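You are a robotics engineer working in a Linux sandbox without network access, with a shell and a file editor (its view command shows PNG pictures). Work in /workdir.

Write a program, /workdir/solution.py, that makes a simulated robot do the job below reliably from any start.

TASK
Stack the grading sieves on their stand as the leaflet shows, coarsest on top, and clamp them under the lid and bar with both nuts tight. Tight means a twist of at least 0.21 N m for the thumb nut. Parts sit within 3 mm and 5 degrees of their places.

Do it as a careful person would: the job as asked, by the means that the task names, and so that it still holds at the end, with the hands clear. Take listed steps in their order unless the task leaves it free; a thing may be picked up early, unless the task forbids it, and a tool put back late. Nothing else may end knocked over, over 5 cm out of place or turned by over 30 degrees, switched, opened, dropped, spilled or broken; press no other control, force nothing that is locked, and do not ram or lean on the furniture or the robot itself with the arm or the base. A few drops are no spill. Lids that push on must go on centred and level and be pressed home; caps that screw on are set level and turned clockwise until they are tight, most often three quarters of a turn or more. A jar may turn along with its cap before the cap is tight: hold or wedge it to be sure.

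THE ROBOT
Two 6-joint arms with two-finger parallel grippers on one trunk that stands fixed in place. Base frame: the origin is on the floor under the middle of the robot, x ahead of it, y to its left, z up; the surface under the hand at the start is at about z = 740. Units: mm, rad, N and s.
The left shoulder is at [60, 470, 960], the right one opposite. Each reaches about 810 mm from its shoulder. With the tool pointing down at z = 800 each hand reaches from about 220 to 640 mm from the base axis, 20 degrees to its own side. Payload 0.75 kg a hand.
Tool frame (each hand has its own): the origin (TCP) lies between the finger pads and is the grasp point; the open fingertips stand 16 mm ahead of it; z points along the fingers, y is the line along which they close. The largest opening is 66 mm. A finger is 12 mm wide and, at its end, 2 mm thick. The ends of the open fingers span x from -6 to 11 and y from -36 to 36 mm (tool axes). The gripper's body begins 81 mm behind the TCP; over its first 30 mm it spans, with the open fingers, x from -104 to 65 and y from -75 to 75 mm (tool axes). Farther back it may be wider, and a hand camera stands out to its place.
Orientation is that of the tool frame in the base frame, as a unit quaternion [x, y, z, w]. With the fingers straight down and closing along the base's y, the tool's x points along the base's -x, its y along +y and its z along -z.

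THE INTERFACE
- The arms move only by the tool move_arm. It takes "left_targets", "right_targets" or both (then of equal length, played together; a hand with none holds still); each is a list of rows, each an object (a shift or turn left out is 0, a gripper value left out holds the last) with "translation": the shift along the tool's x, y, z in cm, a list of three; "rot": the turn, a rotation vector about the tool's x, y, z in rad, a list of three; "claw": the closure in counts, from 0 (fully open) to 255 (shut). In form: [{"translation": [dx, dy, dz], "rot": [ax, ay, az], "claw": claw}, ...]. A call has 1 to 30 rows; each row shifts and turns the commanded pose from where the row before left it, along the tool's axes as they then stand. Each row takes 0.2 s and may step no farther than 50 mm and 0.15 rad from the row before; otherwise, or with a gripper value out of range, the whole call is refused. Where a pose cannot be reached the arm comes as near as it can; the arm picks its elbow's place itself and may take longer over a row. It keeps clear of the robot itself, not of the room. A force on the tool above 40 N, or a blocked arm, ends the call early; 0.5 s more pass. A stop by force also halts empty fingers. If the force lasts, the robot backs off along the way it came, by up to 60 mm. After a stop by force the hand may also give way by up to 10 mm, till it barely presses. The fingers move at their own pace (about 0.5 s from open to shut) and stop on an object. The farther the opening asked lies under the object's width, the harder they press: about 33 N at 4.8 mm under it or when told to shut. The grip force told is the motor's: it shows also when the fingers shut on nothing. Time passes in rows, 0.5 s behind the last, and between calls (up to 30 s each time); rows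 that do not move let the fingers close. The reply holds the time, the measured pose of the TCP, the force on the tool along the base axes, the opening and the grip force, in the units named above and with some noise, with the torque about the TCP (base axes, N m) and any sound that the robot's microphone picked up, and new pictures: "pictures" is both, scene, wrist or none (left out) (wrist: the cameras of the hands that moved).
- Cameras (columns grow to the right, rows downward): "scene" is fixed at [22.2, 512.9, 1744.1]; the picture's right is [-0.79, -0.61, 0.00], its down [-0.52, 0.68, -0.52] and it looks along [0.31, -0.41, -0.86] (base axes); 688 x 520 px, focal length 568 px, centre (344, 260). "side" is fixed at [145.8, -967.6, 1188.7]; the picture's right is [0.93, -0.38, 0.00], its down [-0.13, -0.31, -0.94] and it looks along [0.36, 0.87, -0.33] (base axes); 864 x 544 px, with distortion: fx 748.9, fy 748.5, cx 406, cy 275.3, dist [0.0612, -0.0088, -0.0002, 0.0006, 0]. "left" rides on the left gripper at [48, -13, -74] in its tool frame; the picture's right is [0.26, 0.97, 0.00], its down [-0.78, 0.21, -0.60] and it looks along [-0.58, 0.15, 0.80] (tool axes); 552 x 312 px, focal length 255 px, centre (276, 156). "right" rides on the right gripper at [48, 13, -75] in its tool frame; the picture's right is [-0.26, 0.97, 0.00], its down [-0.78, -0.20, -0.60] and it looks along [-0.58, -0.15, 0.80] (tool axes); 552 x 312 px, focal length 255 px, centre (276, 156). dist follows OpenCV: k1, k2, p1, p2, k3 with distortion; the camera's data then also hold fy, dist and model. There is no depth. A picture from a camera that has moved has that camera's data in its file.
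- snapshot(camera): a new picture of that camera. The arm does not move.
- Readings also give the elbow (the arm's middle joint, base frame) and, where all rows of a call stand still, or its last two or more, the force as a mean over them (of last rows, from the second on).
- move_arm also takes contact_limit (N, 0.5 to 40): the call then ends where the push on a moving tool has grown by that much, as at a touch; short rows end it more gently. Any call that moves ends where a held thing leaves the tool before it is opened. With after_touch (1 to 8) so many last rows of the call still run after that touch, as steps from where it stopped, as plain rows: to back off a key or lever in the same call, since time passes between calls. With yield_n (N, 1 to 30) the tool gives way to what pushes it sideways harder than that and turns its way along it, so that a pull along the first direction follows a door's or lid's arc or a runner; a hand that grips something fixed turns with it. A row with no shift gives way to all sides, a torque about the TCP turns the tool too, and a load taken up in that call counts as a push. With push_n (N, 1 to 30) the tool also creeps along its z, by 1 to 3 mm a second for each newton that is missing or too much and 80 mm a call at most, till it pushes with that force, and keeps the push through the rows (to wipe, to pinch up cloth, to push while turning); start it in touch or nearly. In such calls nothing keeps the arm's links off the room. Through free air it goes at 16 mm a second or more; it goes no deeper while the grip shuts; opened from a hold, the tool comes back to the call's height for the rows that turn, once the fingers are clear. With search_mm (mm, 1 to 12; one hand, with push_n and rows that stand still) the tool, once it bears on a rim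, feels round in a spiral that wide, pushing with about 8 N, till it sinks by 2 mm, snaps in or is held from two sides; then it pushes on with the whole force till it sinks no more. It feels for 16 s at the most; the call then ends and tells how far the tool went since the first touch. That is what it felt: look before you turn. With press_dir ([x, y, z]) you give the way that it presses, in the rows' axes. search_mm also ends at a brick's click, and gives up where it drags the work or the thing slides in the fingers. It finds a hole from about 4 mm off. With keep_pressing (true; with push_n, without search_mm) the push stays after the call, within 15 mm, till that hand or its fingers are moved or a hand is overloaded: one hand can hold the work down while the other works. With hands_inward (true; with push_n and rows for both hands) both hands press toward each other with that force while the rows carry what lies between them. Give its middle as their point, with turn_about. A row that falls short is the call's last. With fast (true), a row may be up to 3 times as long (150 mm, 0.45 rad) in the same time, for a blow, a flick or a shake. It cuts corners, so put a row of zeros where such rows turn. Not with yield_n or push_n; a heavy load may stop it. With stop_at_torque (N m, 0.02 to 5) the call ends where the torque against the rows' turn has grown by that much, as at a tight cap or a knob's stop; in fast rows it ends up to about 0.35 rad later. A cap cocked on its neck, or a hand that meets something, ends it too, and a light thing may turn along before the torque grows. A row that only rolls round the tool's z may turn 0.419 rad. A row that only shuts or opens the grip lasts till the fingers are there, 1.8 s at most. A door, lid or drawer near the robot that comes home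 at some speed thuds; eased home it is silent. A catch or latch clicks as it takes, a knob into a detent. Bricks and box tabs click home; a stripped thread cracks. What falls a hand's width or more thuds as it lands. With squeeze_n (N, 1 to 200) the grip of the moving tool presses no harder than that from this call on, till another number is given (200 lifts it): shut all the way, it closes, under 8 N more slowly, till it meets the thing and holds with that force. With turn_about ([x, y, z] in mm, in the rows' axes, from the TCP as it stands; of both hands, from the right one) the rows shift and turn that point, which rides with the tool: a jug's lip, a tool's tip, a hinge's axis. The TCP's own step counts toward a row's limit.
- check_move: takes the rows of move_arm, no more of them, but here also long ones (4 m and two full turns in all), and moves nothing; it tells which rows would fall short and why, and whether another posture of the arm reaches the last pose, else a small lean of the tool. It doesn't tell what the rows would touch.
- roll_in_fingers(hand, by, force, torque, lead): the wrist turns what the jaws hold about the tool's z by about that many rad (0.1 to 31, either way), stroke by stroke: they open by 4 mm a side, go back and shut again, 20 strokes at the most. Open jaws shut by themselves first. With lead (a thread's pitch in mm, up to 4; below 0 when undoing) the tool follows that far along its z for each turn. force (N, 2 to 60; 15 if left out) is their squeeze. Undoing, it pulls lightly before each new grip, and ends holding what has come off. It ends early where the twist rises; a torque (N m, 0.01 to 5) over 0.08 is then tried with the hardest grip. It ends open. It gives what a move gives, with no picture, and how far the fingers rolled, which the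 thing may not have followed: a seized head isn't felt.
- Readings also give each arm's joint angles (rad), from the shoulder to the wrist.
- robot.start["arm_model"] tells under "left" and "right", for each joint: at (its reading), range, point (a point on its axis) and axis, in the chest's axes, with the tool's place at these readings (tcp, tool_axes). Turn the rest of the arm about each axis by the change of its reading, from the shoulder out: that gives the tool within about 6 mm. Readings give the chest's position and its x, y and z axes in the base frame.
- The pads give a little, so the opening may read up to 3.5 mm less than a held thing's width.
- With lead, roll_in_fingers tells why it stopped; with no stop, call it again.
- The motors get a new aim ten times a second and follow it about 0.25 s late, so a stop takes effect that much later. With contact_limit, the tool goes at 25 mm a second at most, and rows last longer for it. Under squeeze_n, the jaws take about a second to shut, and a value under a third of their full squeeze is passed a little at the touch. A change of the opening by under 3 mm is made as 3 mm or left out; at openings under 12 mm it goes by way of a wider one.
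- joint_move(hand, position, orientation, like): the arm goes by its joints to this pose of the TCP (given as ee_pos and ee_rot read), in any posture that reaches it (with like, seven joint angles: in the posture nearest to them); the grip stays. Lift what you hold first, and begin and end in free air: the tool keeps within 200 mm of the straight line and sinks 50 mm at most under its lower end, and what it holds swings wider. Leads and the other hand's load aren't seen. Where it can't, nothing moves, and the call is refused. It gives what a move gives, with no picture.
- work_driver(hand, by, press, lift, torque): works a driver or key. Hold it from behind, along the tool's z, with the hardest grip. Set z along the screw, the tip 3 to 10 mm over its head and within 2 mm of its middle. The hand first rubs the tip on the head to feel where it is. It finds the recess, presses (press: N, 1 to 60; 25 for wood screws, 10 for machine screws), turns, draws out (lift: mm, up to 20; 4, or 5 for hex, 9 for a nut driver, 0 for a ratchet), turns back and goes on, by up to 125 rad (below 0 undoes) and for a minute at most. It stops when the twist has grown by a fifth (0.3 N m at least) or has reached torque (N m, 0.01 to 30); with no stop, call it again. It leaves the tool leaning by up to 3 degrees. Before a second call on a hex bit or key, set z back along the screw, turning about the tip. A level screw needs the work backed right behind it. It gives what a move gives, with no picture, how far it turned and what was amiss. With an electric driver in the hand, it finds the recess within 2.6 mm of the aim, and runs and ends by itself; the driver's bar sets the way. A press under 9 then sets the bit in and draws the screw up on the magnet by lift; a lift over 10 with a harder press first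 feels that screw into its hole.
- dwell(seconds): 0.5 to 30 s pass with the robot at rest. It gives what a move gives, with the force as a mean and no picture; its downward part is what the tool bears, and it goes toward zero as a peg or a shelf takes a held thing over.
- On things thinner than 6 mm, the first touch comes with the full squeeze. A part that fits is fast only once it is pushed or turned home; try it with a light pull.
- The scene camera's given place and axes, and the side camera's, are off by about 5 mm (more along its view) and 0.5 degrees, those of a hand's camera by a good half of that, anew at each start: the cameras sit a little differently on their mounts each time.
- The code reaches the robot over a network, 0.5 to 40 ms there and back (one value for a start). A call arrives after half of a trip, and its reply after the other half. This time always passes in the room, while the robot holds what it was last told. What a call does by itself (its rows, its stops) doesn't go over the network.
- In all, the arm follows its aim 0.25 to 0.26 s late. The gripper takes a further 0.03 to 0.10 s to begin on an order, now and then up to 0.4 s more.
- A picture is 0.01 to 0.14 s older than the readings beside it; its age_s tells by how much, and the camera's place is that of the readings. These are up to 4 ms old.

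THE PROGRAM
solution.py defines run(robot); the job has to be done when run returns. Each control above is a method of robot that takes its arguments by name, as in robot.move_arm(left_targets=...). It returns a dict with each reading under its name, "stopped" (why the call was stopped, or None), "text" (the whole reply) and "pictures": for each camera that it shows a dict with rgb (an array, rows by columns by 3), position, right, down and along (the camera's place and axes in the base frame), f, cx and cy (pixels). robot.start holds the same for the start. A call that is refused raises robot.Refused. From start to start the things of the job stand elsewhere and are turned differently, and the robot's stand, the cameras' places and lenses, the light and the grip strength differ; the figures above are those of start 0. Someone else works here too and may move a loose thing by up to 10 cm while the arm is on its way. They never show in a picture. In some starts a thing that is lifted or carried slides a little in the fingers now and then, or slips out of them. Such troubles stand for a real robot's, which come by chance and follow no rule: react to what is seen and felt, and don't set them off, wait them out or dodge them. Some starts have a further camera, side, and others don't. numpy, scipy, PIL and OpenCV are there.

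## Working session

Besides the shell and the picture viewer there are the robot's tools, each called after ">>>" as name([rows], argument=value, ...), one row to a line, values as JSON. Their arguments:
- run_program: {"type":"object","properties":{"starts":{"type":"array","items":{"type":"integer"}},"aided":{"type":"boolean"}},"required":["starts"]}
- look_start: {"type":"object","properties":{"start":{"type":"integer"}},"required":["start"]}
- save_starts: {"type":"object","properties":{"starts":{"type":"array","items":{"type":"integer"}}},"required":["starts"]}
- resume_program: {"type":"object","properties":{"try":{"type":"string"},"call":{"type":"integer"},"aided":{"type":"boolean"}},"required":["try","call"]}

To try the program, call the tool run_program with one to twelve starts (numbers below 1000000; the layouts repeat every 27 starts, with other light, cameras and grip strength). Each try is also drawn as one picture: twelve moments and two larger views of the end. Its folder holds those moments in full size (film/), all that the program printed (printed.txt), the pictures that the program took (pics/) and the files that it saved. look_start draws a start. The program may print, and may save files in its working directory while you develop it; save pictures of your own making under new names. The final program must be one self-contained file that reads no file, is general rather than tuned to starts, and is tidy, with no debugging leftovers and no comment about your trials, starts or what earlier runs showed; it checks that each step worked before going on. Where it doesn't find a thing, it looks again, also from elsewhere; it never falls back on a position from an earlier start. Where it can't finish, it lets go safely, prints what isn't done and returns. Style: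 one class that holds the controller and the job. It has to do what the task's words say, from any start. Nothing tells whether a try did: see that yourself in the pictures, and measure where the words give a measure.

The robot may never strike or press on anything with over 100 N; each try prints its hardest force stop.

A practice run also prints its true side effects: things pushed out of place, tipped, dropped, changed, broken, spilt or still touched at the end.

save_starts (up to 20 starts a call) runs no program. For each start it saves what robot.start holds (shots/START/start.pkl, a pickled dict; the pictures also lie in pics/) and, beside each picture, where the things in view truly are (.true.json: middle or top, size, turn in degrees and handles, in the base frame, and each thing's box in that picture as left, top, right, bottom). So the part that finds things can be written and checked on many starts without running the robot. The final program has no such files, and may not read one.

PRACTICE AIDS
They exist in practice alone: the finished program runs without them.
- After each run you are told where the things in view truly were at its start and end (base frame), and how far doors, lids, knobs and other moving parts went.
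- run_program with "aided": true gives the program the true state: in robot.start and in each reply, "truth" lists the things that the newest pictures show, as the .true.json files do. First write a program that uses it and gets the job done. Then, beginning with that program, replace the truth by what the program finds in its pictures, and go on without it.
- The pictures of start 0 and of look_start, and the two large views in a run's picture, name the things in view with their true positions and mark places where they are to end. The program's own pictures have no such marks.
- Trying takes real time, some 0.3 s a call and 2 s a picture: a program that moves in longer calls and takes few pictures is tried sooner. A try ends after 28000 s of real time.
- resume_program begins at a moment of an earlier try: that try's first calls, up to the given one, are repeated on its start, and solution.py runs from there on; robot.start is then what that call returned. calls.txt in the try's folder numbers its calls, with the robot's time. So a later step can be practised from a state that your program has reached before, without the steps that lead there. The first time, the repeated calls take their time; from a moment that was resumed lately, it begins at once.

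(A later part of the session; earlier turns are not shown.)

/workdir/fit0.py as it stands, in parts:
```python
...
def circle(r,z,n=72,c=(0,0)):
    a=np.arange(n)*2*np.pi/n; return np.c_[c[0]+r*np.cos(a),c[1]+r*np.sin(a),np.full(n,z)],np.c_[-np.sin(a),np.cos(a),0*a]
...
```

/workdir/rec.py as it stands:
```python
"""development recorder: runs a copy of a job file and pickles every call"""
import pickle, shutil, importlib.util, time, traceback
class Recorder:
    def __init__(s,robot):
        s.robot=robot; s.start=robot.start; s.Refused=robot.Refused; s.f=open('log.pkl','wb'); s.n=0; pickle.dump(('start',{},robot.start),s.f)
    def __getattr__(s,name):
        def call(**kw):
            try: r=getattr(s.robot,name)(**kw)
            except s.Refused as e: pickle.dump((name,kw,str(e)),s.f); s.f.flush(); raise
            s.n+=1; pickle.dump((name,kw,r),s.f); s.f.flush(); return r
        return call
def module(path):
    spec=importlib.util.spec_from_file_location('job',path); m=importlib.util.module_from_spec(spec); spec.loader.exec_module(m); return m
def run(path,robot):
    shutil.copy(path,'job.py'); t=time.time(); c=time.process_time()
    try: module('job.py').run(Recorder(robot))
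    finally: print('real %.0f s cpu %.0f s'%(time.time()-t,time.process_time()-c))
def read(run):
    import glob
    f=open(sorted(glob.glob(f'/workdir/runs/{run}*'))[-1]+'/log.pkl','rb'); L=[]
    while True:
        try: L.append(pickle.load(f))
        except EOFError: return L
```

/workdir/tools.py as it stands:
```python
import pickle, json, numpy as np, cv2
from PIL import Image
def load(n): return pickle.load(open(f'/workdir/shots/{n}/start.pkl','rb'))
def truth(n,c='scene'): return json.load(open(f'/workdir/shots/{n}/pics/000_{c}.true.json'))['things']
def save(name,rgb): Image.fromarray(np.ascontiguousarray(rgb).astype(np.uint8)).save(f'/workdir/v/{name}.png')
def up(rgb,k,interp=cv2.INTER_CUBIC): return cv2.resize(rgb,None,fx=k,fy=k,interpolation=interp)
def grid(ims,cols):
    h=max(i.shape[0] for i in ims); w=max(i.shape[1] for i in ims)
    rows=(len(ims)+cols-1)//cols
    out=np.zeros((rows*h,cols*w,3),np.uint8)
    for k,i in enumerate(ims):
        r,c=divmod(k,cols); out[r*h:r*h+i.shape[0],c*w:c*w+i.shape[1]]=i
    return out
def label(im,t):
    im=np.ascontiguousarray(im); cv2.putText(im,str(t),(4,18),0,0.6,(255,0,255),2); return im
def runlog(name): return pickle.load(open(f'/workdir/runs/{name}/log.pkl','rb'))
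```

>>> run_program(starts=[27,28,29,30,31,32,33,34,35,36,37,39], aided=true)

```text
start 27: the program ran to its end; ended at 57 s after 21 calls; force stops 1, the hardest at 40 N; side effects: none; picture: runs/014_start27/film.png
truly, at the start (base frame, mm): sieve stand middle [564.0, 32.0, 854.0], turned -87.0 degrees; catch pan middle [457.0, -235.0, 762.0], turned -88.0 degrees; grading sieve middle [368.0, 417.0, 762.0], turned -130.0 degrees; grading sieve middle [461.0, -371.0, 762.0], turned -88.0 degrees; grading sieve middle [648.0, 413.0, 762.0], turned 162.0 degrees; grading sieve middle [403.0, -69.0, 754.0], turned -35.0 degrees; grading sieve middle [468.0, 258.0, 762.0], turned -89.0 degrees; grading sieve middle [603.0, 260.0, 762.0], turned -89.0 degrees; sieve lid middle [646.0, -412.0, 760.0], turned 40.0 degrees; clamp bar middle [359.0, -306.0, 760.0], turned -88.0 degrees; thumb nut middle [443.0, 108.0, 748.0], turned -97.0 degrees; thumb nut middle [428.0, 38.0, 748.0], turned -37.0 degrees; parts board middle [494.0, -302.0, 747.0], turned -88.0 degrees
truly, at the end (base frame, mm): sieve stand middle [564.0, 32.0, 854.0], turned -87.0 degrees; catch pan middle [457.0, -235.0, 762.0], turned -88.0 degrees; grading sieve middle [368.0, 417.0, 762.0], turned -130.0 degrees; grading sieve middle [461.0, -371.0, 762.0], turned -88.0 degrees; grading sieve middle [648.0, 413.0, 762.0], turned 162.0 degrees; grading sieve middle [403.0, -69.0, 754.0], turned -35.0 degrees; grading sieve middle [468.0, 258.0, 762.0], turned -89.0 degrees; grading sieve middle [603.0, 260.0, 762.0], turned -89.0 degrees; sieve lid middle [646.0, -412.0, 760.0], turned 40.0 degrees; clamp bar middle [359.0, -306.0, 760.0], turned -88.0 degrees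; thumb nut middle [443.0, 108.0, 748.0], turned -97.0 degrees; thumb nut middle [428.0, 38.0, 748.0], turned -37.0 degrees; parts board middle [502.0, 327.0, 744.0], turned -89.0 degrees; parts board middle [494.0, -302.0, 747.0], turned -88.0 degrees
STOP stopped in row 4 (left hand): the force on the tool passed its limit at 40 N (the readings are from after the stop); the commanded pose is now the measured one
real 36 s cpu 0 s

start 28: the program ran to its end; ended at 58 s after 21 calls; force stops 1, the hardest at 40 N; side effects: none; picture: runs/014_start28/film.png
truly, at the start (base frame, mm): sieve stand middle [552.0, 23.0, 854.0], turned -80.0 degrees; catch pan middle [555.0, -211.0, 762.0], turned -106.0 degrees; grading sieve middle [327.0, 103.0, 754.0], turned -52.0 degrees; grading sieve middle [430.0, -345.0, 762.0], turned -91.0 degrees; grading sieve middle [581.0, 439.0, 762.0], turned -104.0 degrees; grading sieve middle [401.0, -32.0, 754.0], turned -92.0 degrees; grading sieve middle [412.0, 401.0, 762.0], turned 141.0 degrees; grading sieve middle [557.0, 282.0, 762.0], turned -86.0 degrees; sieve lid middle [581.0, -396.0, 760.0], turned 75.0 degrees; clamp bar middle [331.0, -275.0, 760.0], turned -91.0 degrees; thumb nut middle [414.0, 269.0, 756.0], turned -165.0 degrees; thumb nut middle [293.0, -26.0, 748.0], turned 66.0 degrees; parts board middle [452.0, 342.0, 744.0], turned -86.0 degrees; parts board middle [466.0, -277.0, 747.0], turned -91.0 degrees
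truly, at the end (base frame, mm): sieve stand middle [552.0, 23.0, 854.0], turned -80.0 degrees; catch pan middle [555.0, -211.0, 762.0], turned -106.0 degrees; grading sieve middle [327.0, 103.0, 754.0], turned -52.0 degrees; grading sieve middle [430.0, -345.0, 762.0], turned -91.0 degrees; grading sieve middle [581.0, 439.0, 762.0], turned -104.0 degrees; grading sieve middle [401.0, -32.0, 754.0], turned -92.0 degrees; grading sieve middle [412.0, 401.0, 762.0], turned 141.0 degrees; grading sieve middle [557.0, 282.0, 762.0], turned -86.0 degrees; sieve lid middle [581.0, -396.0, 760.0], turned 75.0 degrees; clamp bar middle [331.0, -275.0, 760.0], turned -91.0 degrees; thumb nut middle [414.0, 269.0, 756.0], turned -165.0 degrees; thumb nut middle [293.0, -26.0, 748.0], turned 66.0 degrees; parts board middle [452.0, 342.0, 744.0], turned -86.0 degrees; parts board middle [466.0, -277.0, 747.0], turned -91.0 degrees
STOP stopped in row 5 (left hand): the force on the tool passed its limit at 40 N (the readings are from after the stop); the commanded pose is now the measured one
real 37 s cpu 0 s

start 29: the program ran to its end; ended at 57 s after 21 calls; force stops 1, the hardest at 40 N; side effects: none; picture: runs/014_start29/film.png
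truly, at the start (base frame, mm): sieve stand middle [516.0, 18.0, 854.0], turned -90.0 degrees; catch pan middle [351.0, -121.0, 760.0], turned 118.0 degrees; grading sieve middle [403.0, 436.0, 762.0], turned 84.0 degrees; grading sieve middle [427.0, -364.0, 762.0], turned -89.0 degrees; grading sieve middle [630.0, 417.0, 761.0], turned -162.0 degrees; grading sieve middle [506.0, -177.0, 762.0], turned 136.0 degrees; grading sieve middle [345.0, 228.0, 762.0], turned -77.0 degrees; grading sieve middle [569.0, 189.0, 762.0], turned 80.0 degrees; sieve lid middle [592.0, -413.0, 760.0], turned 96.0 degrees; clamp bar middle [326.0, -298.0, 760.0], turned -89.0 degrees; thumb nut middle [374.0, 58.0, 748.0], turned -97.0 degrees; thumb nut middle [357.0, 8.0, 748.0], turned -91.0 degrees; parts board middle [461.0, -296.0, 747.0], turned -89.0 degrees; parts board middle [458.0, 309.0, 744.0], turned -88.0 degrees
truly, at the end (base frame, mm): sieve stand middle [516.0, 18.0, 854.0], turned -90.0 degrees; catch pan middle [351.0, -121.0, 760.0], turned 118.0 degrees; grading sieve middle [403.0, 436.0, 762.0], turned 84.0 degrees; grading sieve middle [427.0, -364.0, 762.0], turned -89.0 degrees; grading sieve middle [630.0, 417.0, 761.0], turned -162.0 degrees; grading sieve middle [506.0, -177.0, 762.0], turned 136.0 degrees; grading sieve middle [345.0, 228.0, 762.0], turned -77.0 degrees; grading sieve middle [569.0, 189.0, 762.0], turned 80.0 degrees; sieve lid middle [592.0, -413.0, 760.0], turned 96.0 degrees; clamp bar middle [326.0, -298.0, 760.0], turned -89.0 degrees; thumb nut middle [374.0, 58.0, 748.0], turned -97.0 degrees; thumb nut middle [357.0, 8.0, 748.0], turned -91.0 degrees; parts board middle [458.0, 309.0, 744.0], turned -88.0 degrees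; parts board middle [461.0, -296.0, 747.0], turned -89.0 degrees
STOP stopped in row 5 (left hand): the force on the tool passed its limit at 40 N (the readings are from after the stop); the commanded pose is now the measured one
real 37 s cpu 0 s

start 30: the program ran to its end; ended at 57 s after 21 calls; force stops 1, the hardest at 40 N; side effects: none; picture: runs/014_start30/film.png
truly, at the start (base frame, mm): sieve stand middle [446.0, -24.0, 854.0], turned -167.0 degrees; catch pan middle [381.0, -214.0, 762.0], turned -90.0 degrees; grading sieve middle [334.0, 460.0, 762.0], turned 54.0 degrees; grading sieve middle [397.0, -451.0, 760.0], turned -61.0 degrees; grading sieve middle [515.0, 440.0, 762.0], turned -116.0 degrees; grading sieve middle [516.0, -214.0, 762.0], turned -90.0 degrees; grading sieve middle [354.0, 253.0, 762.0], turned -91.0 degrees; grading sieve middle [489.0, 251.0, 762.0], turned -91.0 degrees; sieve lid middle [591.0, -374.0, 759.0], turned -28.0 degrees; clamp bar middle [281.0, -282.0, 760.0], turned -90.0 degrees; thumb nut middle [346.0, 106.0, 748.0], turned 10.0 degrees; thumb nut middle [524.0, 99.0, 748.0], turned -74.0 degrees; parts board middle [416.0, -282.0, 747.0], turned -90.0 degrees; parts board middle [391.0, 321.0, 744.0], turned -91.0 degrees; leaflet middle [696.0, 18.0, 873.0], turned -90.0 degrees
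truly, at the end (base frame, mm): sieve stand middle [446.0, -24.0, 854.0], turned -167.0 degrees; catch pan middle [381.0, -214.0, 762.0], turned -90.0 degrees; grading sieve middle [334.0, 460.0, 762.0], turned 54.0 degrees; grading sieve middle [397.0, -451.0, 760.0], turned -61.0 degrees; grading sieve middle [515.0, 440.0, 762.0], turned -116.0 degrees; grading sieve middle [516.0, -214.0, 762.0], turned -90.0 degrees; grading sieve middle [354.0, 253.0, 762.0], turned -91.0 degrees; grading sieve middle [489.0, 251.0, 762.0], turned -91.0 degrees; sieve lid middle [591.0, -374.0, 759.0], turned -28.0 degrees; clamp bar middle [281.0, -282.0, 760.0], turned -90.0 degrees; thumb nut middle [346.0, 106.0, 748.0], turned 10.0 degrees; thumb nut middle [524.0, 99.0, 748.0], turned -74.0 degrees; parts board middle [391.0, 321.0, 744.0], turned -91.0 degrees; parts board middle [416.0, -282.0, 747.0], turned -90.0 degrees; tea towel middle [579.0, -754.0, 768.0], its own corners [[587.0, -655.0, 749.0], [687.0, -698.0, 745.0], [643.0, -754.0, 775.0], [463.0, -746.0, 745.0]], 17% lying open; washing tub middle [596.0, -735.0, 770.0], turned -90.0 degrees
STOP stopped in row 5 (left hand): the force on the tool passed its limit at 40 N (the readings are from after the stop); the commanded pose is now the measured one
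real 36 s cpu 0 s

start 31: the program ran to its end; ended at 57 s after 21 calls; force stops 0; side effects: none; picture: runs/014_start31/film.png
truly, at the start (base frame, mm): sieve stand middle [481.0, 27.0, 854.0], turned -8.0 degrees; catch pan middle [415.0, -189.0, 762.0], turned -93.0 degrees; grading sieve middle [318.0, 531.0, 762.0], turned 26.0 degrees; grading sieve middle [423.0, -342.0, 762.0], turned -19.0 degrees; grading sieve middle [597.0, 385.0, 762.0], turned 94.0 degrees; grading sieve middle [550.0, -195.0, 762.0], turned -93.0 degrees; grading sieve middle [408.0, 317.0, 762.0], turned -91.0 degrees; grading sieve middle [538.0, 246.0, 762.0], turned -17.0 degrees; sieve lid middle [639.0, -334.0, 757.0], turned 57.0 degrees; clamp bar middle [312.0, -252.0, 760.0], turned -93.0 degrees; thumb nut middle [297.0, 310.0, 756.0], turned -42.0 degrees; thumb nut middle [315.0, 86.0, 748.0], turned -64.0 degrees; parts board middle [446.0, -258.0, 747.0], turned -93.0 degrees; parts board middle [444.0, 384.0, 744.0], turned -91.0 degrees; leaflet middle [745.0, 77.0, 873.0], turned -90.0 degrees
truly, at the end (base frame, mm): sieve stand middle [481.0, 27.0, 854.0], turned -8.0 degrees; catch pan middle [415.0, -189.0, 762.0], turned -93.0 degrees; grading sieve middle [318.0, 531.0, 762.0], turned 26.0 degrees; grading sieve middle [423.0, -342.0, 762.0], turned -19.0 degrees; grading sieve middle [597.0, 385.0, 762.0], turned 94.0 degrees; grading sieve middle [550.0, -195.0, 762.0], turned -93.0 degrees; grading sieve middle [408.0, 317.0, 762.0], turned -91.0 degrees; grading sieve middle [538.0, 246.0, 762.0], turned -17.0 degrees; sieve lid middle [639.0, -334.0, 757.0], turned 57.0 degrees; clamp bar middle [312.0, -252.0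, 760.0], turned -93.0 degrees; thumb nut middle [297.0, 310.0, 756.0], turned -42.0 degrees; thumb nut middle [315.0, 86.0, 748.0], turned -64.0 degrees; parts board middle [444.0, 384.0, 744.0], turned -91.0 degrees; tea towel middle [629.0, -704.0, 768.0], its own corners [[637.0, -605.0, 749.0], [737.0, -648.0, 745.0], [693.0, -704.0, 775.0], [513.0, -696.0, 745.0]], 17% lying open; parts board middle [446.0, -258.0, 747.0], turned -93.0 degrees
real 35 s cpu 0 s

start 32: the program ran to its end; ended at 56 s after 21 calls; force stops 1, the hardest at 40 N; side effects: none; picture: runs/014_start32/film.png
truly, at the start (base frame, mm): sieve stand middle [551.0, 49.0, 854.0], turned 1.0 degrees; catch pan middle [460.0, -161.0, 762.0], turned -47.0 degrees; grading sieve middle [500.0, 442.0, 762.0], turned -164.0 degrees; grading sieve middle [479.0, -358.0, 762.0], turned -86.0 degrees; grading sieve middle [694.0, 419.0, 761.0], turned -41.0 degrees; grading sieve middle [604.0, -213.0, 762.0], turned -86.0 degrees; grading sieve middle [569.0, 229.0, 762.0], turned 140.0 degrees; grading sieve middle [362.0, 72.0, 754.0], turned -38.0 degrees; sieve lid middle [650.0, -395.0, 760.0], turned 49.0 degrees; clamp bar middle [374.0, -297.0, 760.0], turned -86.0 degrees; thumb nut middle [327.0, 203.0, 748.0], turned -146.0 degrees; thumb nut middle [341.0, 423.0, 749.0], turned -170.0 degrees; parts board middle [509.0, -288.0, 747.0], turned -86.0 degrees; parts board middle [516.0, 318.0, 744.0], turned -90.0 degrees
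truly, at the end (base frame, mm): sieve stand middle [551.0, 49.0, 854.0], turned 1.0 degrees; catch pan middle [460.0, -161.0, 762.0], turned -47.0 degrees; grading sieve middle [500.0, 442.0, 762.0], turned -164.0 degrees; grading sieve middle [479.0, -358.0, 762.0], turned -86.0 degrees; grading sieve middle [694.0, 419.0, 761.0], turned -41.0 degrees; grading sieve middle [604.0, -213.0, 762.0], turned -86.0 degrees; grading sieve middle [569.0, 229.0, 762.0], turned 140.0 degrees; grading sieve middle [362.0, 72.0, 754.0], turned -38.0 degrees; sieve lid middle [650.0, -395.0, 760.0], turned 49.0 degrees; clamp bar middle [374.0, -297.0, 760.0], turned -86.0 degrees; thumb nut middle [327.0, 203.0, 748.0], turned -146.0 degrees; thumb nut middle [341.0, 423.0, 749.0], turned -170.0 degrees; parts board middle [516.0, 318.0, 744.0], turned -90.0 degrees; parts board middle [509.0, -288.0, 747.0], turned -86.0 degrees
STOP stopped in row 5 (left hand): the force on the tool passed its limit at 40 N (the readings are from after the stop); the commanded pose is now the measured one
real 33 s cpu 0 s

start 33: the program ran to its end; ended at 57 s after 21 calls; force stops 1, the hardest at 40 N; side effects: none; picture: runs/014_start33/film.png
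truly, at the start (base frame, mm): sieve stand middle [544.0, 45.0, 854.0], turned -89.0 degrees; catch pan middle [338.0, 64.0, 754.0], turned -115.0 degrees; grading sieve middle [403.0, 482.0, 762.0], turned -26.0 degrees; grading sieve middle [415.0, -337.0, 762.0], turned -88.0 degrees; grading sieve middle [606.0, 491.0, 762.0], turned 46.0 degrees; grading sieve middle [546.0, -197.0, 762.0], turned -88.0 degrees; grading sieve middle [325.0, 330.0, 762.0], turned 16.0 degrees; grading sieve middle [554.0, 287.0, 762.0], turned -97.0 degrees; sieve lid middle [583.0, -353.0, 760.0], turned -143.0 degrees; clamp bar middle [313.0, -273.0, 760.0], turned -88.0 degrees; thumb nut middle [277.0, 182.0, 748.0], turned 13.0 degrees; thumb nut middle [440.0, -28.0, 748.0], turned 46.0 degrees; parts board middle [448.0, -268.0, 747.0], turned -88.0 degrees; parts board middle [460.0, 330.0, 744.0], turned -87.0 degrees; leaflet middle [746.0, 18.0, 873.0], turned -90.0 degrees
truly, at the end (base frame, mm): sieve stand middle [544.0, 45.0, 854.0], turned -89.0 degrees; catch pan middle [338.0, 64.0, 754.0], turned -115.0 degrees; grading sieve middle [403.0, 482.0, 762.0], turned -26.0 degrees; grading sieve middle [415.0, -337.0, 762.0], turned -88.0 degrees; grading sieve middle [606.0, 491.0, 762.0], turned 46.0 degrees; grading sieve middle [546.0, -197.0, 762.0], turned -88.0 degrees; grading sieve middle [325.0, 330.0, 762.0], turned 16.0 degrees; grading sieve middle [554.0, 287.0, 762.0], turned -97.0 degrees; sieve lid middle [583.0, -353.0, 760.0], turned -143.0 degrees; clamp bar middle [313.0, -273.0, 760.0], turned -88.0 degrees; thumb nut middle [277.0, 182.0, 748.0], turned 13.0 degrees; thumb nut middle [440.0, -28.0, 748.0], turned 46.0 degrees;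 parts board middle [460.0, 330.0, 744.0], turned -87.0 degrees; parts board middle [448.0, -268.0, 747.0], turned -88.0 degrees
STOP stopped in row 4 (left hand): the force on the tool passed its limit at 40 N (the readings are from after the stop); the commanded pose is now the measured one
real 35 s cpu 0 s

start 34: the program ran to its end; ended at 58 s after 21 calls; force stops 0; side effects: none; picture: runs/014_start34/film.png
truly, at the start (base frame, mm): sieve stand middle [647.0, 113.0, 854.0], turned -98.0 degrees; catch pan middle [446.0, -11.0, 760.0], turned -109.0 degrees; grading sieve middle [451.0, 580.0, 761.0], turned -156.0 degrees; grading sieve middle [541.0, -294.0, 762.0], turned -128.0 degrees; grading sieve middle [595.0, 528.0, 762.0], turned -15.0 degrees; grading sieve middle [663.0, -121.0, 762.0], turned -92.0 degrees; grading sieve middle [429.0, 251.0, 760.0], turned 95.0 degrees; grading sieve middle [638.0, 357.0, 762.0], turned -53.0 degrees; sieve lid middle [736.0, -293.0, 759.0], turned 27.0 degrees; clamp bar middle [426.0, -181.0, 760.0], turned -92.0 degrees; thumb nut middle [392.0, 159.0, 748.0], turned -4.0 degrees; thumb nut middle [525.0, 116.0, 748.0], turned 109.0 degrees; parts board middle [561.0, -186.0, 747.0], turned -92.0 degrees
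truly, at the end (base frame, mm): sieve stand middle [647.0, 113.0, 854.0], turned -98.0 degrees; catch pan middle [446.0, -11.0, 760.0], turned -109.0 degrees; grading sieve middle [451.0, 580.0, 761.0], turned -156.0 degrees; grading sieve middle [541.0, -294.0, 762.0], turned -128.0 degrees; grading sieve middle [595.0, 528.0, 762.0], turned -15.0 degrees; grading sieve middle [663.0, -121.0, 762.0], turned -92.0 degrees; grading sieve middle [429.0, 251.0, 760.0], turned 95.0 degrees; grading sieve middle [638.0, 357.0, 762.0], turned -53.0 degrees; sieve lid middle [736.0, -293.0, 759.0], turned 27.0 degrees; clamp bar middle [426.0, -181.0, 760.0], turned -92.0 degrees; thumb nut middle [392.0, 159.0, 748.0], turned -4.0 degrees; thumb nut middle [525.0, 116.0, 748.0], turned 109.0 degrees; parts board middle [549.0, 427.0, 744.0], turned -86.0 degrees
real 36 s cpu 0 s

start 35: the program ran to its end; ended at 57 s after 21 calls; force stops 1, the hardest at 40 N; side effects: none; picture: runs/014_start35/film.png
truly, at the start (base frame, mm): sieve stand middle [505.0, -8.0, 854.0], turned -91.0 degrees; catch pan middle [352.0, -41.0, 754.0], turned -108.0 degrees; grading sieve middle [404.0, 472.0, 762.0], turned -5.0 degrees; grading sieve middle [431.0, -350.0, 762.0], turned -90.0 degrees; grading sieve middle [649.0, 368.0, 760.0], turned 102.0 degrees; grading sieve middle [565.0, -235.0, 762.0], turned -139.0 degrees; grading sieve middle [431.0, 250.0, 762.0], turned -90.0 degrees; grading sieve middle [564.0, 210.0, 762.0], turned 42.0 degrees; sieve lid middle [563.0, -390.0, 760.0], turned -111.0 degrees; clamp bar middle [331.0, -282.0, 760.0], turned -90.0 degrees; thumb nut middle [392.0, 78.0, 748.0], turned 65.0 degrees; thumb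 nut middle [306.0, 431.0, 756.0], turned -38.0 degrees; parts board middle [466.0, -282.0, 747.0], turned -90.0 degrees; parts board middle [466.0, 318.0, 744.0], turned -90.0 degrees; leaflet middle [751.0, 11.0, 873.0], turned -89.0 degrees
truly, at the end (base frame, mm): sieve stand middle [505.0, -8.0, 854.0], turned -91.0 degrees; catch pan middle [352.0, -41.0, 754.0], turned -108.0 degrees; grading sieve middle [404.0, 472.0, 762.0], turned -5.0 degrees; grading sieve middle [431.0, -350.0, 762.0], turned -90.0 degrees; grading sieve middle [649.0, 368.0, 760.0], turned 102.0 degrees; grading sieve middle [565.0, -235.0, 762.0], turned -139.0 degrees; grading sieve middle [431.0, 250.0, 762.0], turned -90.0 degrees; grading sieve middle [564.0, 210.0, 762.0], turned 42.0 degrees; sieve lid middle [563.0, -390.0, 760.0], turned -111.0 degrees; clamp bar middle [331.0, -282.0, 760.0], turned -90.0 degrees; thumb nut middle [392.0, 78.0, 748.0], turned 65.0 degrees; thumb nut middle [306.0, 431.0, 756.0], turned -38.0 degrees; parts board middle [466.0, 318.0, 744.0], turned -90.0 degrees; parts board middle [466.0, -282.0, 747.0], turned -90.0 degrees
STOP stopped in row 4 (left hand): the force on the tool passed its limit at 40 N (the readings are from after the stop); the commanded pose is now the measured one
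real 35 s cpu 0 s

start 36: the program ran to its end; ended at 57 s after 21 calls; force stops 0; side effects: none; picture: runs/014_start36/film.png
truly, at the start (base frame, mm): sieve stand middle [518.0, 236.0, 854.0], turned 67.0 degrees; catch pan middle [424.0, 8.0, 762.0], turned -93.0 degrees; grading sieve middle [322.0, 594.0, 762.0], turned 77.0 degrees; grading sieve middle [428.0, -162.0, 762.0], turned 28.0 degrees; grading sieve middle [594.0, 719.0, 761.0], turned 62.0 degrees; grading sieve middle [559.0, 1.0, 762.0], turned -93.0 degrees; grading sieve middle [328.0, 258.0, 754.0], turned -135.0 degrees; grading sieve middle [563.0, 492.0, 762.0], turned -90.0 degrees; sieve lid middle [633.0, -172.0, 758.0], turned 179.0 degrees; clamp bar middle [321.0, -55.0, 760.0], turned -93.0 degrees; thumb nut middle [461.0, 459.0, 756.0], turned -119.0 degrees; thumb nut middle [331.0, 484.0, 756.0], turned -90.0 degrees; parts board middle [455.0, -62.0, 747.0], turned -93.0 degrees
truly, at the end (base frame, mm): sieve stand middle [518.0, 236.0, 854.0], turned 67.0 degrees; catch pan middle [424.0, 8.0, 762.0], turned -93.0 degrees; grading sieve middle [322.0, 594.0, 762.0], turned 77.0 degrees; grading sieve middle [428.0, -162.0, 762.0], turned 28.0 degrees; grading sieve middle [594.0, 719.0, 761.0], turned 62.0 degrees; grading sieve middle [559.0, 1.0, 762.0], turned -93.0 degrees; grading sieve middle [328.0, 258.0, 754.0], turned -135.0 degrees; grading sieve middle [563.0, 492.0, 762.0], turned -90.0 degrees; sieve lid middle [633.0, -172.0, 758.0], turned 179.0 degrees; clamp bar middle [321.0, -55.0, 760.0], turned -93.0 degrees; thumb nut middle [461.0, 459.0, 756.0], turned -119.0 degrees; thumb nut middle [331.0, 484.0, 756.0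], turned -90.0 degrees; parts board middle [463.0, 559.0, 744.0], turned -90.0 degrees; tea towel middle [629.0, -554.0, 768.0], its own corners [[637.0, -455.0, 749.0], [737.0, -498.0, 745.0], [693.0, -554.0, 775.0], [513.0, -546.0, 745.0]], 17% lying open; washing tub middle [646.0, -535.0, 770.0], turned -90.0 degrees
real 34 s cpu 0 s

start 37: the program ran to its end; ended at 58 s after 21 calls; force stops 1, the hardest at 40 N; side effects: none; picture: runs/014_start37/film.png
truly, at the start (base frame, mm): sieve stand middle [484.0, 23.0, 854.0], turned -133.0 degrees; catch pan middle [411.0, -215.0, 762.0], turned -90.0 degrees; grading sieve middle [310.0, 469.0, 762.0], turned -99.0 degrees; grading sieve middle [404.0, -430.0, 762.0], turned -99.0 degrees; grading sieve middle [506.0, 487.0, 762.0], turned 136.0 degrees; grading sieve middle [546.0, -215.0, 762.0], turned -90.0 degrees; grading sieve middle [429.0, 262.0, 762.0], turned -90.0 degrees; grading sieve middle [589.0, 315.0, 762.0], turned 92.0 degrees; sieve lid middle [589.0, -413.0, 760.0], turned -150.0 degrees; clamp bar middle [311.0, -282.0, 760.0], turned -90.0 degrees; thumb nut middle [298.0, 39.0, 748.0], turned -60.0 degrees; thumb nut middle [288.0, 254.0, 751.0], turned -67.0 degrees; parts board middle [446.0, -283.0, 747.0], turned -90.0 degrees; parts board middle [464.0, 330.0, 744.0], turned -90.0 degrees; leaflet middle [746.0, 18.0, 873.0], turned -90.0 degrees
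truly, at the end (base frame, mm): sieve stand middle [484.0, 23.0, 854.0], turned -133.0 degrees; catch pan middle [411.0, -215.0, 762.0], turned -90.0 degrees; grading sieve middle [310.0, 469.0, 762.0], turned -99.0 degrees; grading sieve middle [404.0, -430.0, 762.0], turned -99.0 degrees; grading sieve middle [506.0, 487.0, 762.0], turned 136.0 degrees; grading sieve middle [546.0, -215.0, 762.0], turned -90.0 degrees; grading sieve middle [429.0, 262.0, 762.0], turned -90.0 degrees; grading sieve middle [589.0, 315.0, 762.0], turned 92.0 degrees; sieve lid middle [589.0, -413.0, 760.0], turned -150.0 degrees; clamp bar middle [311.0, -282.0, 760.0], turned -90.0 degrees; thumb nut middle [298.0, 39.0, 748.0], turned -60.0 degrees; thumb nut middle [288.0, 254.0, 751.0], turned -67.0 degrees; parts board middle [464.0, 330.0, 744.0], turned -90.0 degrees; parts board middle [446.0, -283.0, 747.0], turned -90.0 degrees
STOP stopped in row 5 (left hand): the force on the tool passed its limit at 40 N (the readings are from after the stop); the commanded pose is now the measured one
real 34 s cpu 1 s

start 39: the program ran to its end; ended at 57 s after 21 calls; force stops 0; side effects: none; picture: runs/014_start39/film.png
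truly, at the start (base frame, mm): sieve stand middle [523.0, 103.0, 854.0], turned -17.0 degrees; catch pan middle [326.0, 25.0, 754.0], turned 46.0 degrees; grading sieve middle [420.0, 496.0, 762.0], turned 84.0 degrees; grading sieve middle [422.0, -297.0, 762.0], turned -91.0 degrees; grading sieve middle [599.0, 506.0, 762.0], turned -41.0 degrees; grading sieve middle [495.0, -105.0, 762.0], turned 115.0 degrees; grading sieve middle [399.0, 314.0, 762.0], turned 103.0 degrees; grading sieve middle [566.0, 300.0, 762.0], turned -90.0 degrees; sieve lid middle [645.0, -324.0, 758.0], turned -125.0 degrees; clamp bar middle [324.0, -228.0, 760.0], turned -91.0 degrees; thumb nut middle [291.0, 432.0, 751.0], turned 179.0 degrees; thumb nut middle [347.0, 136.0, 748.0], turned 53.0 degrees; parts board middle [459.0, -230.0, 747.0], turned -91.0 degrees; parts board middle [466.0, 368.0, 744.0], turned -90.0 degrees; leaflet middle [750.0, 77.0, 873.0], turned -91.0 degrees
truly, at the end (base frame, mm): sieve stand middle [523.0, 103.0, 854.0], turned -17.0 degrees; catch pan middle [326.0, 25.0, 754.0], turned 46.0 degrees; grading sieve middle [420.0, 496.0, 762.0], turned 84.0 degrees; grading sieve middle [422.0, -297.0, 762.0], turned -91.0 degrees; grading sieve middle [599.0, 506.0, 762.0], turned -41.0 degrees; grading sieve middle [495.0, -105.0, 762.0], turned 115.0 degrees; grading sieve middle [399.0, 314.0, 762.0], turned 103.0 degrees; grading sieve middle [566.0, 300.0, 762.0], turned -90.0 degrees; sieve lid middle [645.0, -324.0, 758.0], turned -125.0 degrees; clamp bar middle [324.0, -228.0, 760.0], turned -91.0 degrees; thumb nut middle [291.0, 432.0, 751.0], turned 179.0 degrees; thumb nut middle [347.0, 136.0, 748.0], turned 53.0 degrees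; parts board middle [466.0, 368.0, 744.0], turned -90.0 degrees; tea towel middle [629.0, -704.0, 768.0], its own corners [[637.0, -605.0, 749.0], [737.0, -648.0, 745.0], [693.0, -704.0, 775.0], [513.0, -696.0, 745.0]], 17% lying open
real 34 s cpu 0 s
```

```bash
cd /workdir; python3 - <<'EOF'
import rec,numpy as np
from tools import *
for s in (27,29):
    L=rec.read(f'014_start{s}')
    for i,(n,k,r) in enumerate(L):
        if r.get('stopped'): print(s,i,r['left_ee_pos'],r['left_joint angles'],r['left_ft_force'],r['left_elbow'],r['right_ee_pos'],'prev',L[i-1][2]['left_ee_pos'],len(k['left_targets']))
L=rec.read('014_start29')
ims=[label(r['pictures'][h]['rgb'].copy(),i) for i,(n,k,r) in enumerate(L) for h in('left','right') if i and h in r['pictures']]
save('a',grid(ims[:15],3))
EOF
```

```text
Traceback (most recent call last):
  File "<stdin>", line 6, in <module>
KeyError: 'left_ee_pos'
```

View /workdir/v/a.png

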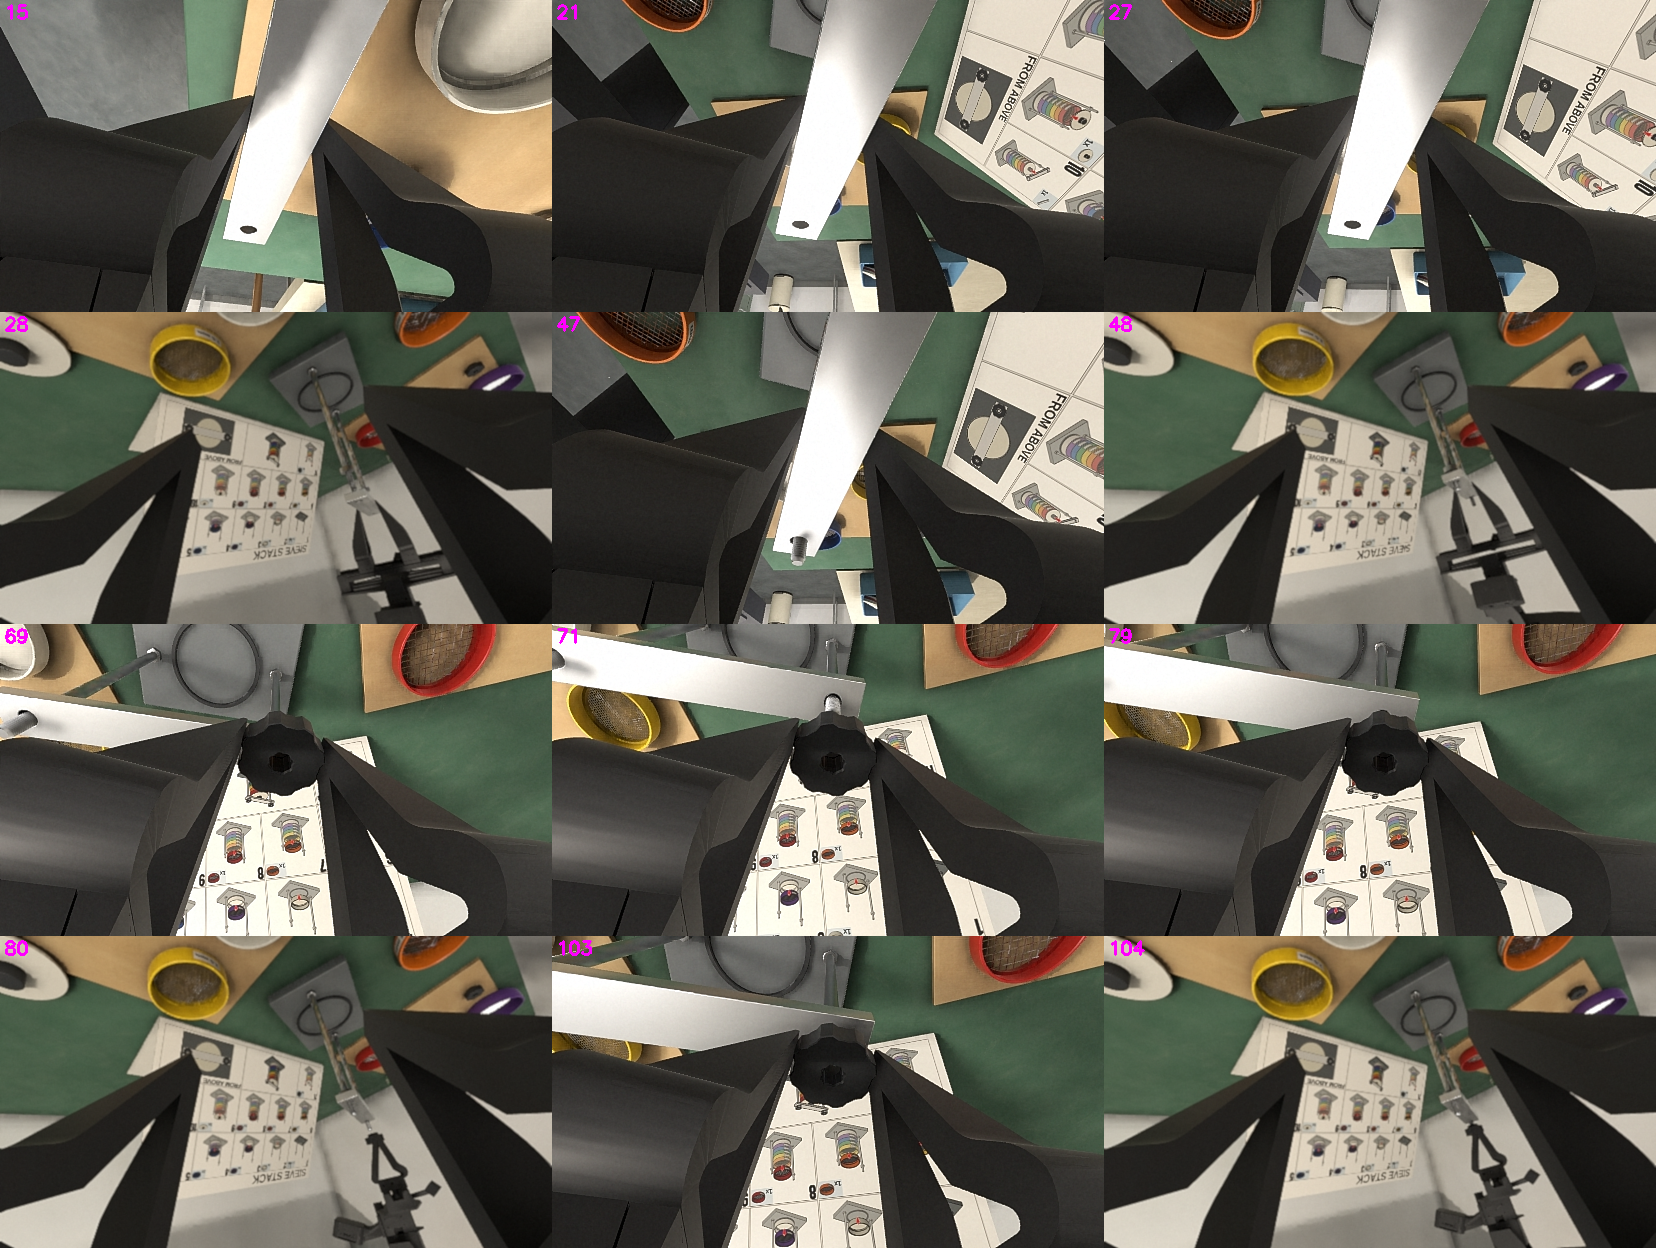

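```bash
cd /workdir; python3 - <<'EOF'
import rec,numpy as np
from tools import *
for s in (27,29):
    L=rec.read(f'014_start{s}')
    for i,(n,k,r) in enumerate(L):
        if r.get('stopped'): print(s,i,r['left_ee_pos'],r['left_joint angles'],r['left_ft_force'],r['left_elbow'],r['right_ee_pos'],'prev',L[i-1][2].get('left_ee_pos'),len(k['left_targets']))
L=rec.read('014_start29')
ims=[label(r['pictures'][h]['rgb'].copy(),i) for i,(n,k,r) in enumerate(L) for h in('left','right') if i and h in r['pictures']]
save('a',cv2.resize(grid(ims[:18],3),None,fx=.8,fy=.8,interpolation=cv2.INTER_AREA))
EOF
```

```text
27 4 [319.8, 567.0, 1030.3] [-0.363, -0.195, 0.0, 1.89, 0.007, 1.55, -0.124] [7.0, 2.2, 3.2] [59.9, 469.9, 1266.0] [305.6, -557.6, 1036.9] prev None 5
29 4 [332.1, 572.1, 1025.7] [-0.353, -0.11, 0.0, 1.822, -0.01, 1.593, -0.185] [8.9, 2.3, 1.8] [85.1, 479.0, 1265.1] [306.2, -560.2, 1038.6] prev None 5
```

View /workdir/v/a.png

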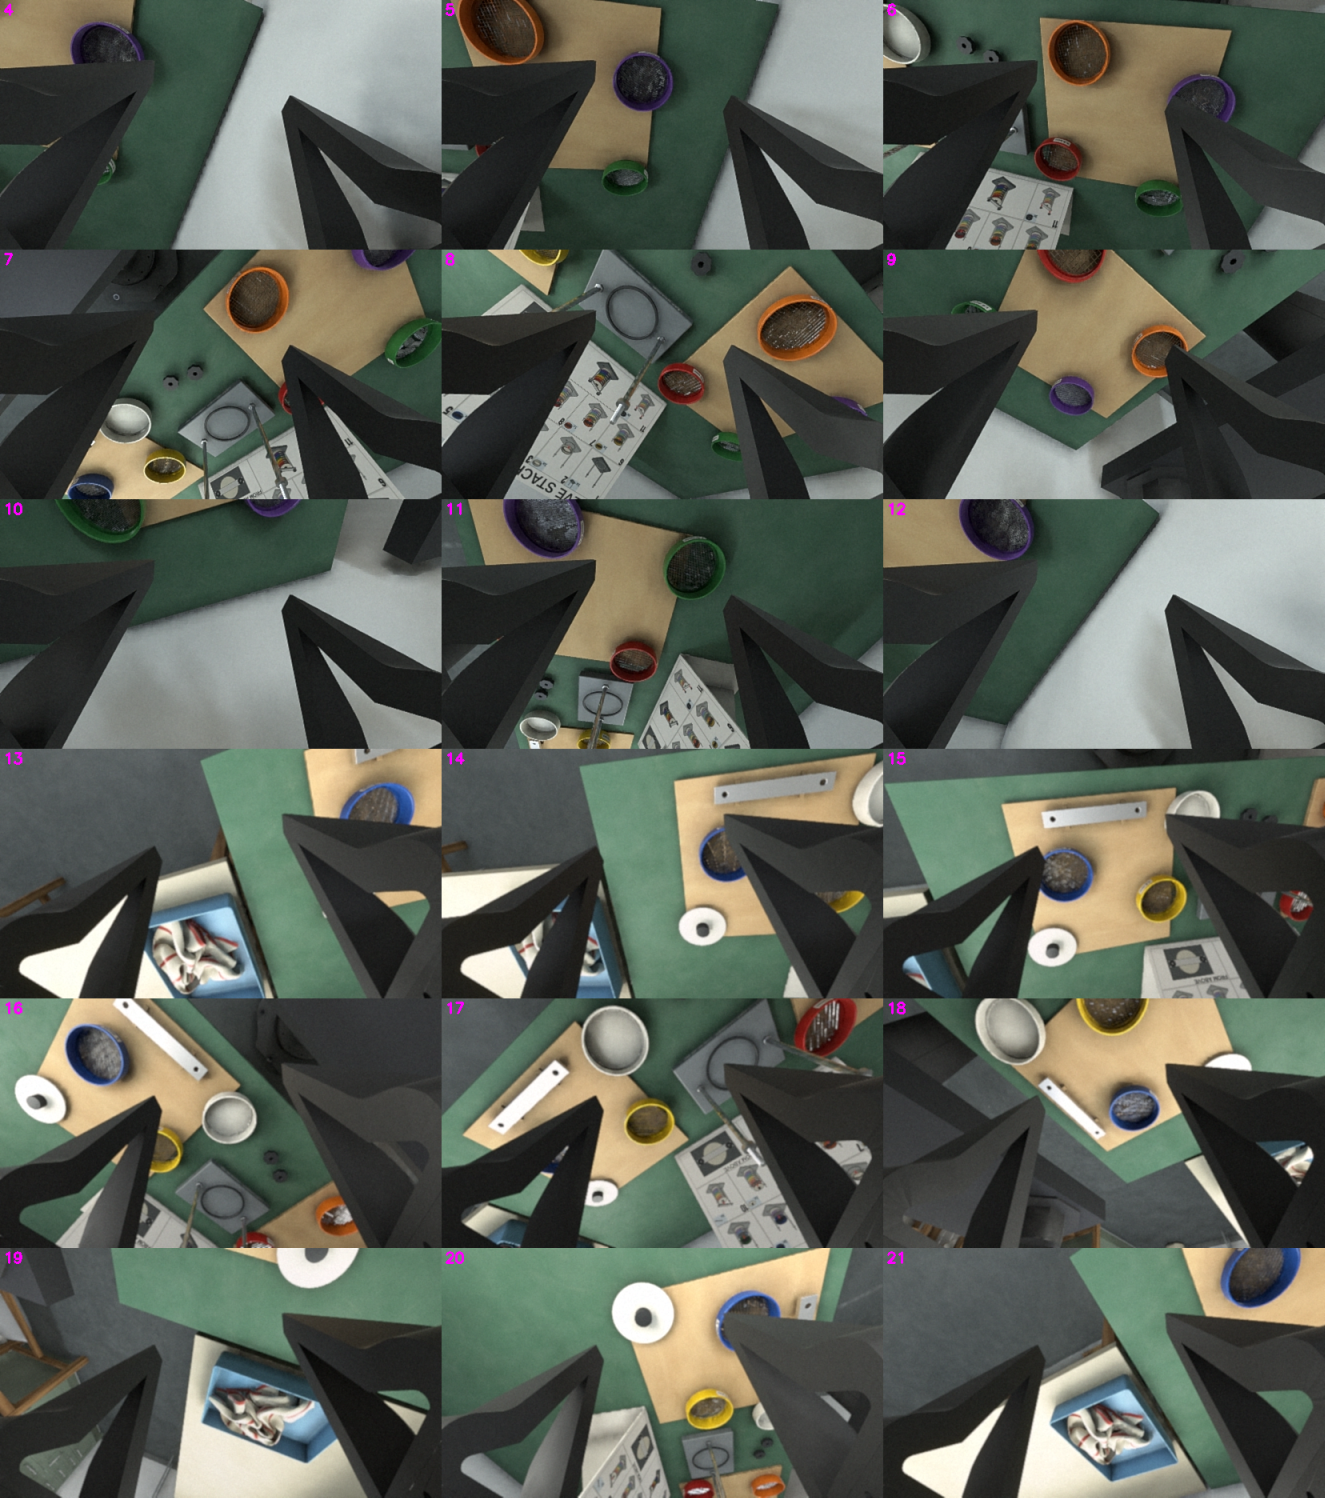

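```bash
cd /workdir; cat > t8.py <<'EOF'
import rec,numpy as np
from tools import *
tiles=[]
for s in (27,29,31,33,35,37):
    L=rec.read(f'014_start{s}')
    for c in('scene','left','right'):
        px=np.vstack([cv2.GaussianBlur(r['pictures'][c]['rgb'],(0,0),.8).reshape(-1,3) for n,k,r in L if c in r['pictures']]).astype(float)
        px=px[(px.max(1)>50)&(px.max(1)<250)]; m=px.max(1,keepdims=True)
        a=(px[:,0]-(px[:,1]+px[:,2])/2)/m[:,0]; b=.866*(px[:,1]-px[:,2])/m[:,0]
        i=np.int32((1-b)*130).clip(0,259); j=np.int32((a+1)*130).clip(0,259); H=np.zeros((260,260)); C=np.zeros((260,260,3)); np.add.at(H,(i,j),1); np.add.at(C,(i,j),px/m)
        t=(C/np.maximum(H,1)[...,None]*np.clip(np.log1p(H)/6,0,1)[...,None]*255).astype('u1')
        for r in(.25,.5,.75): cv2.circle(t,(130,130),int(130*r),(60,60,60),1)
        tiles.append(label(t,f'{s}{c}'))
save('a',grid(tiles,6))
EOF
python3 t8.py
```

```text
(no output)
```

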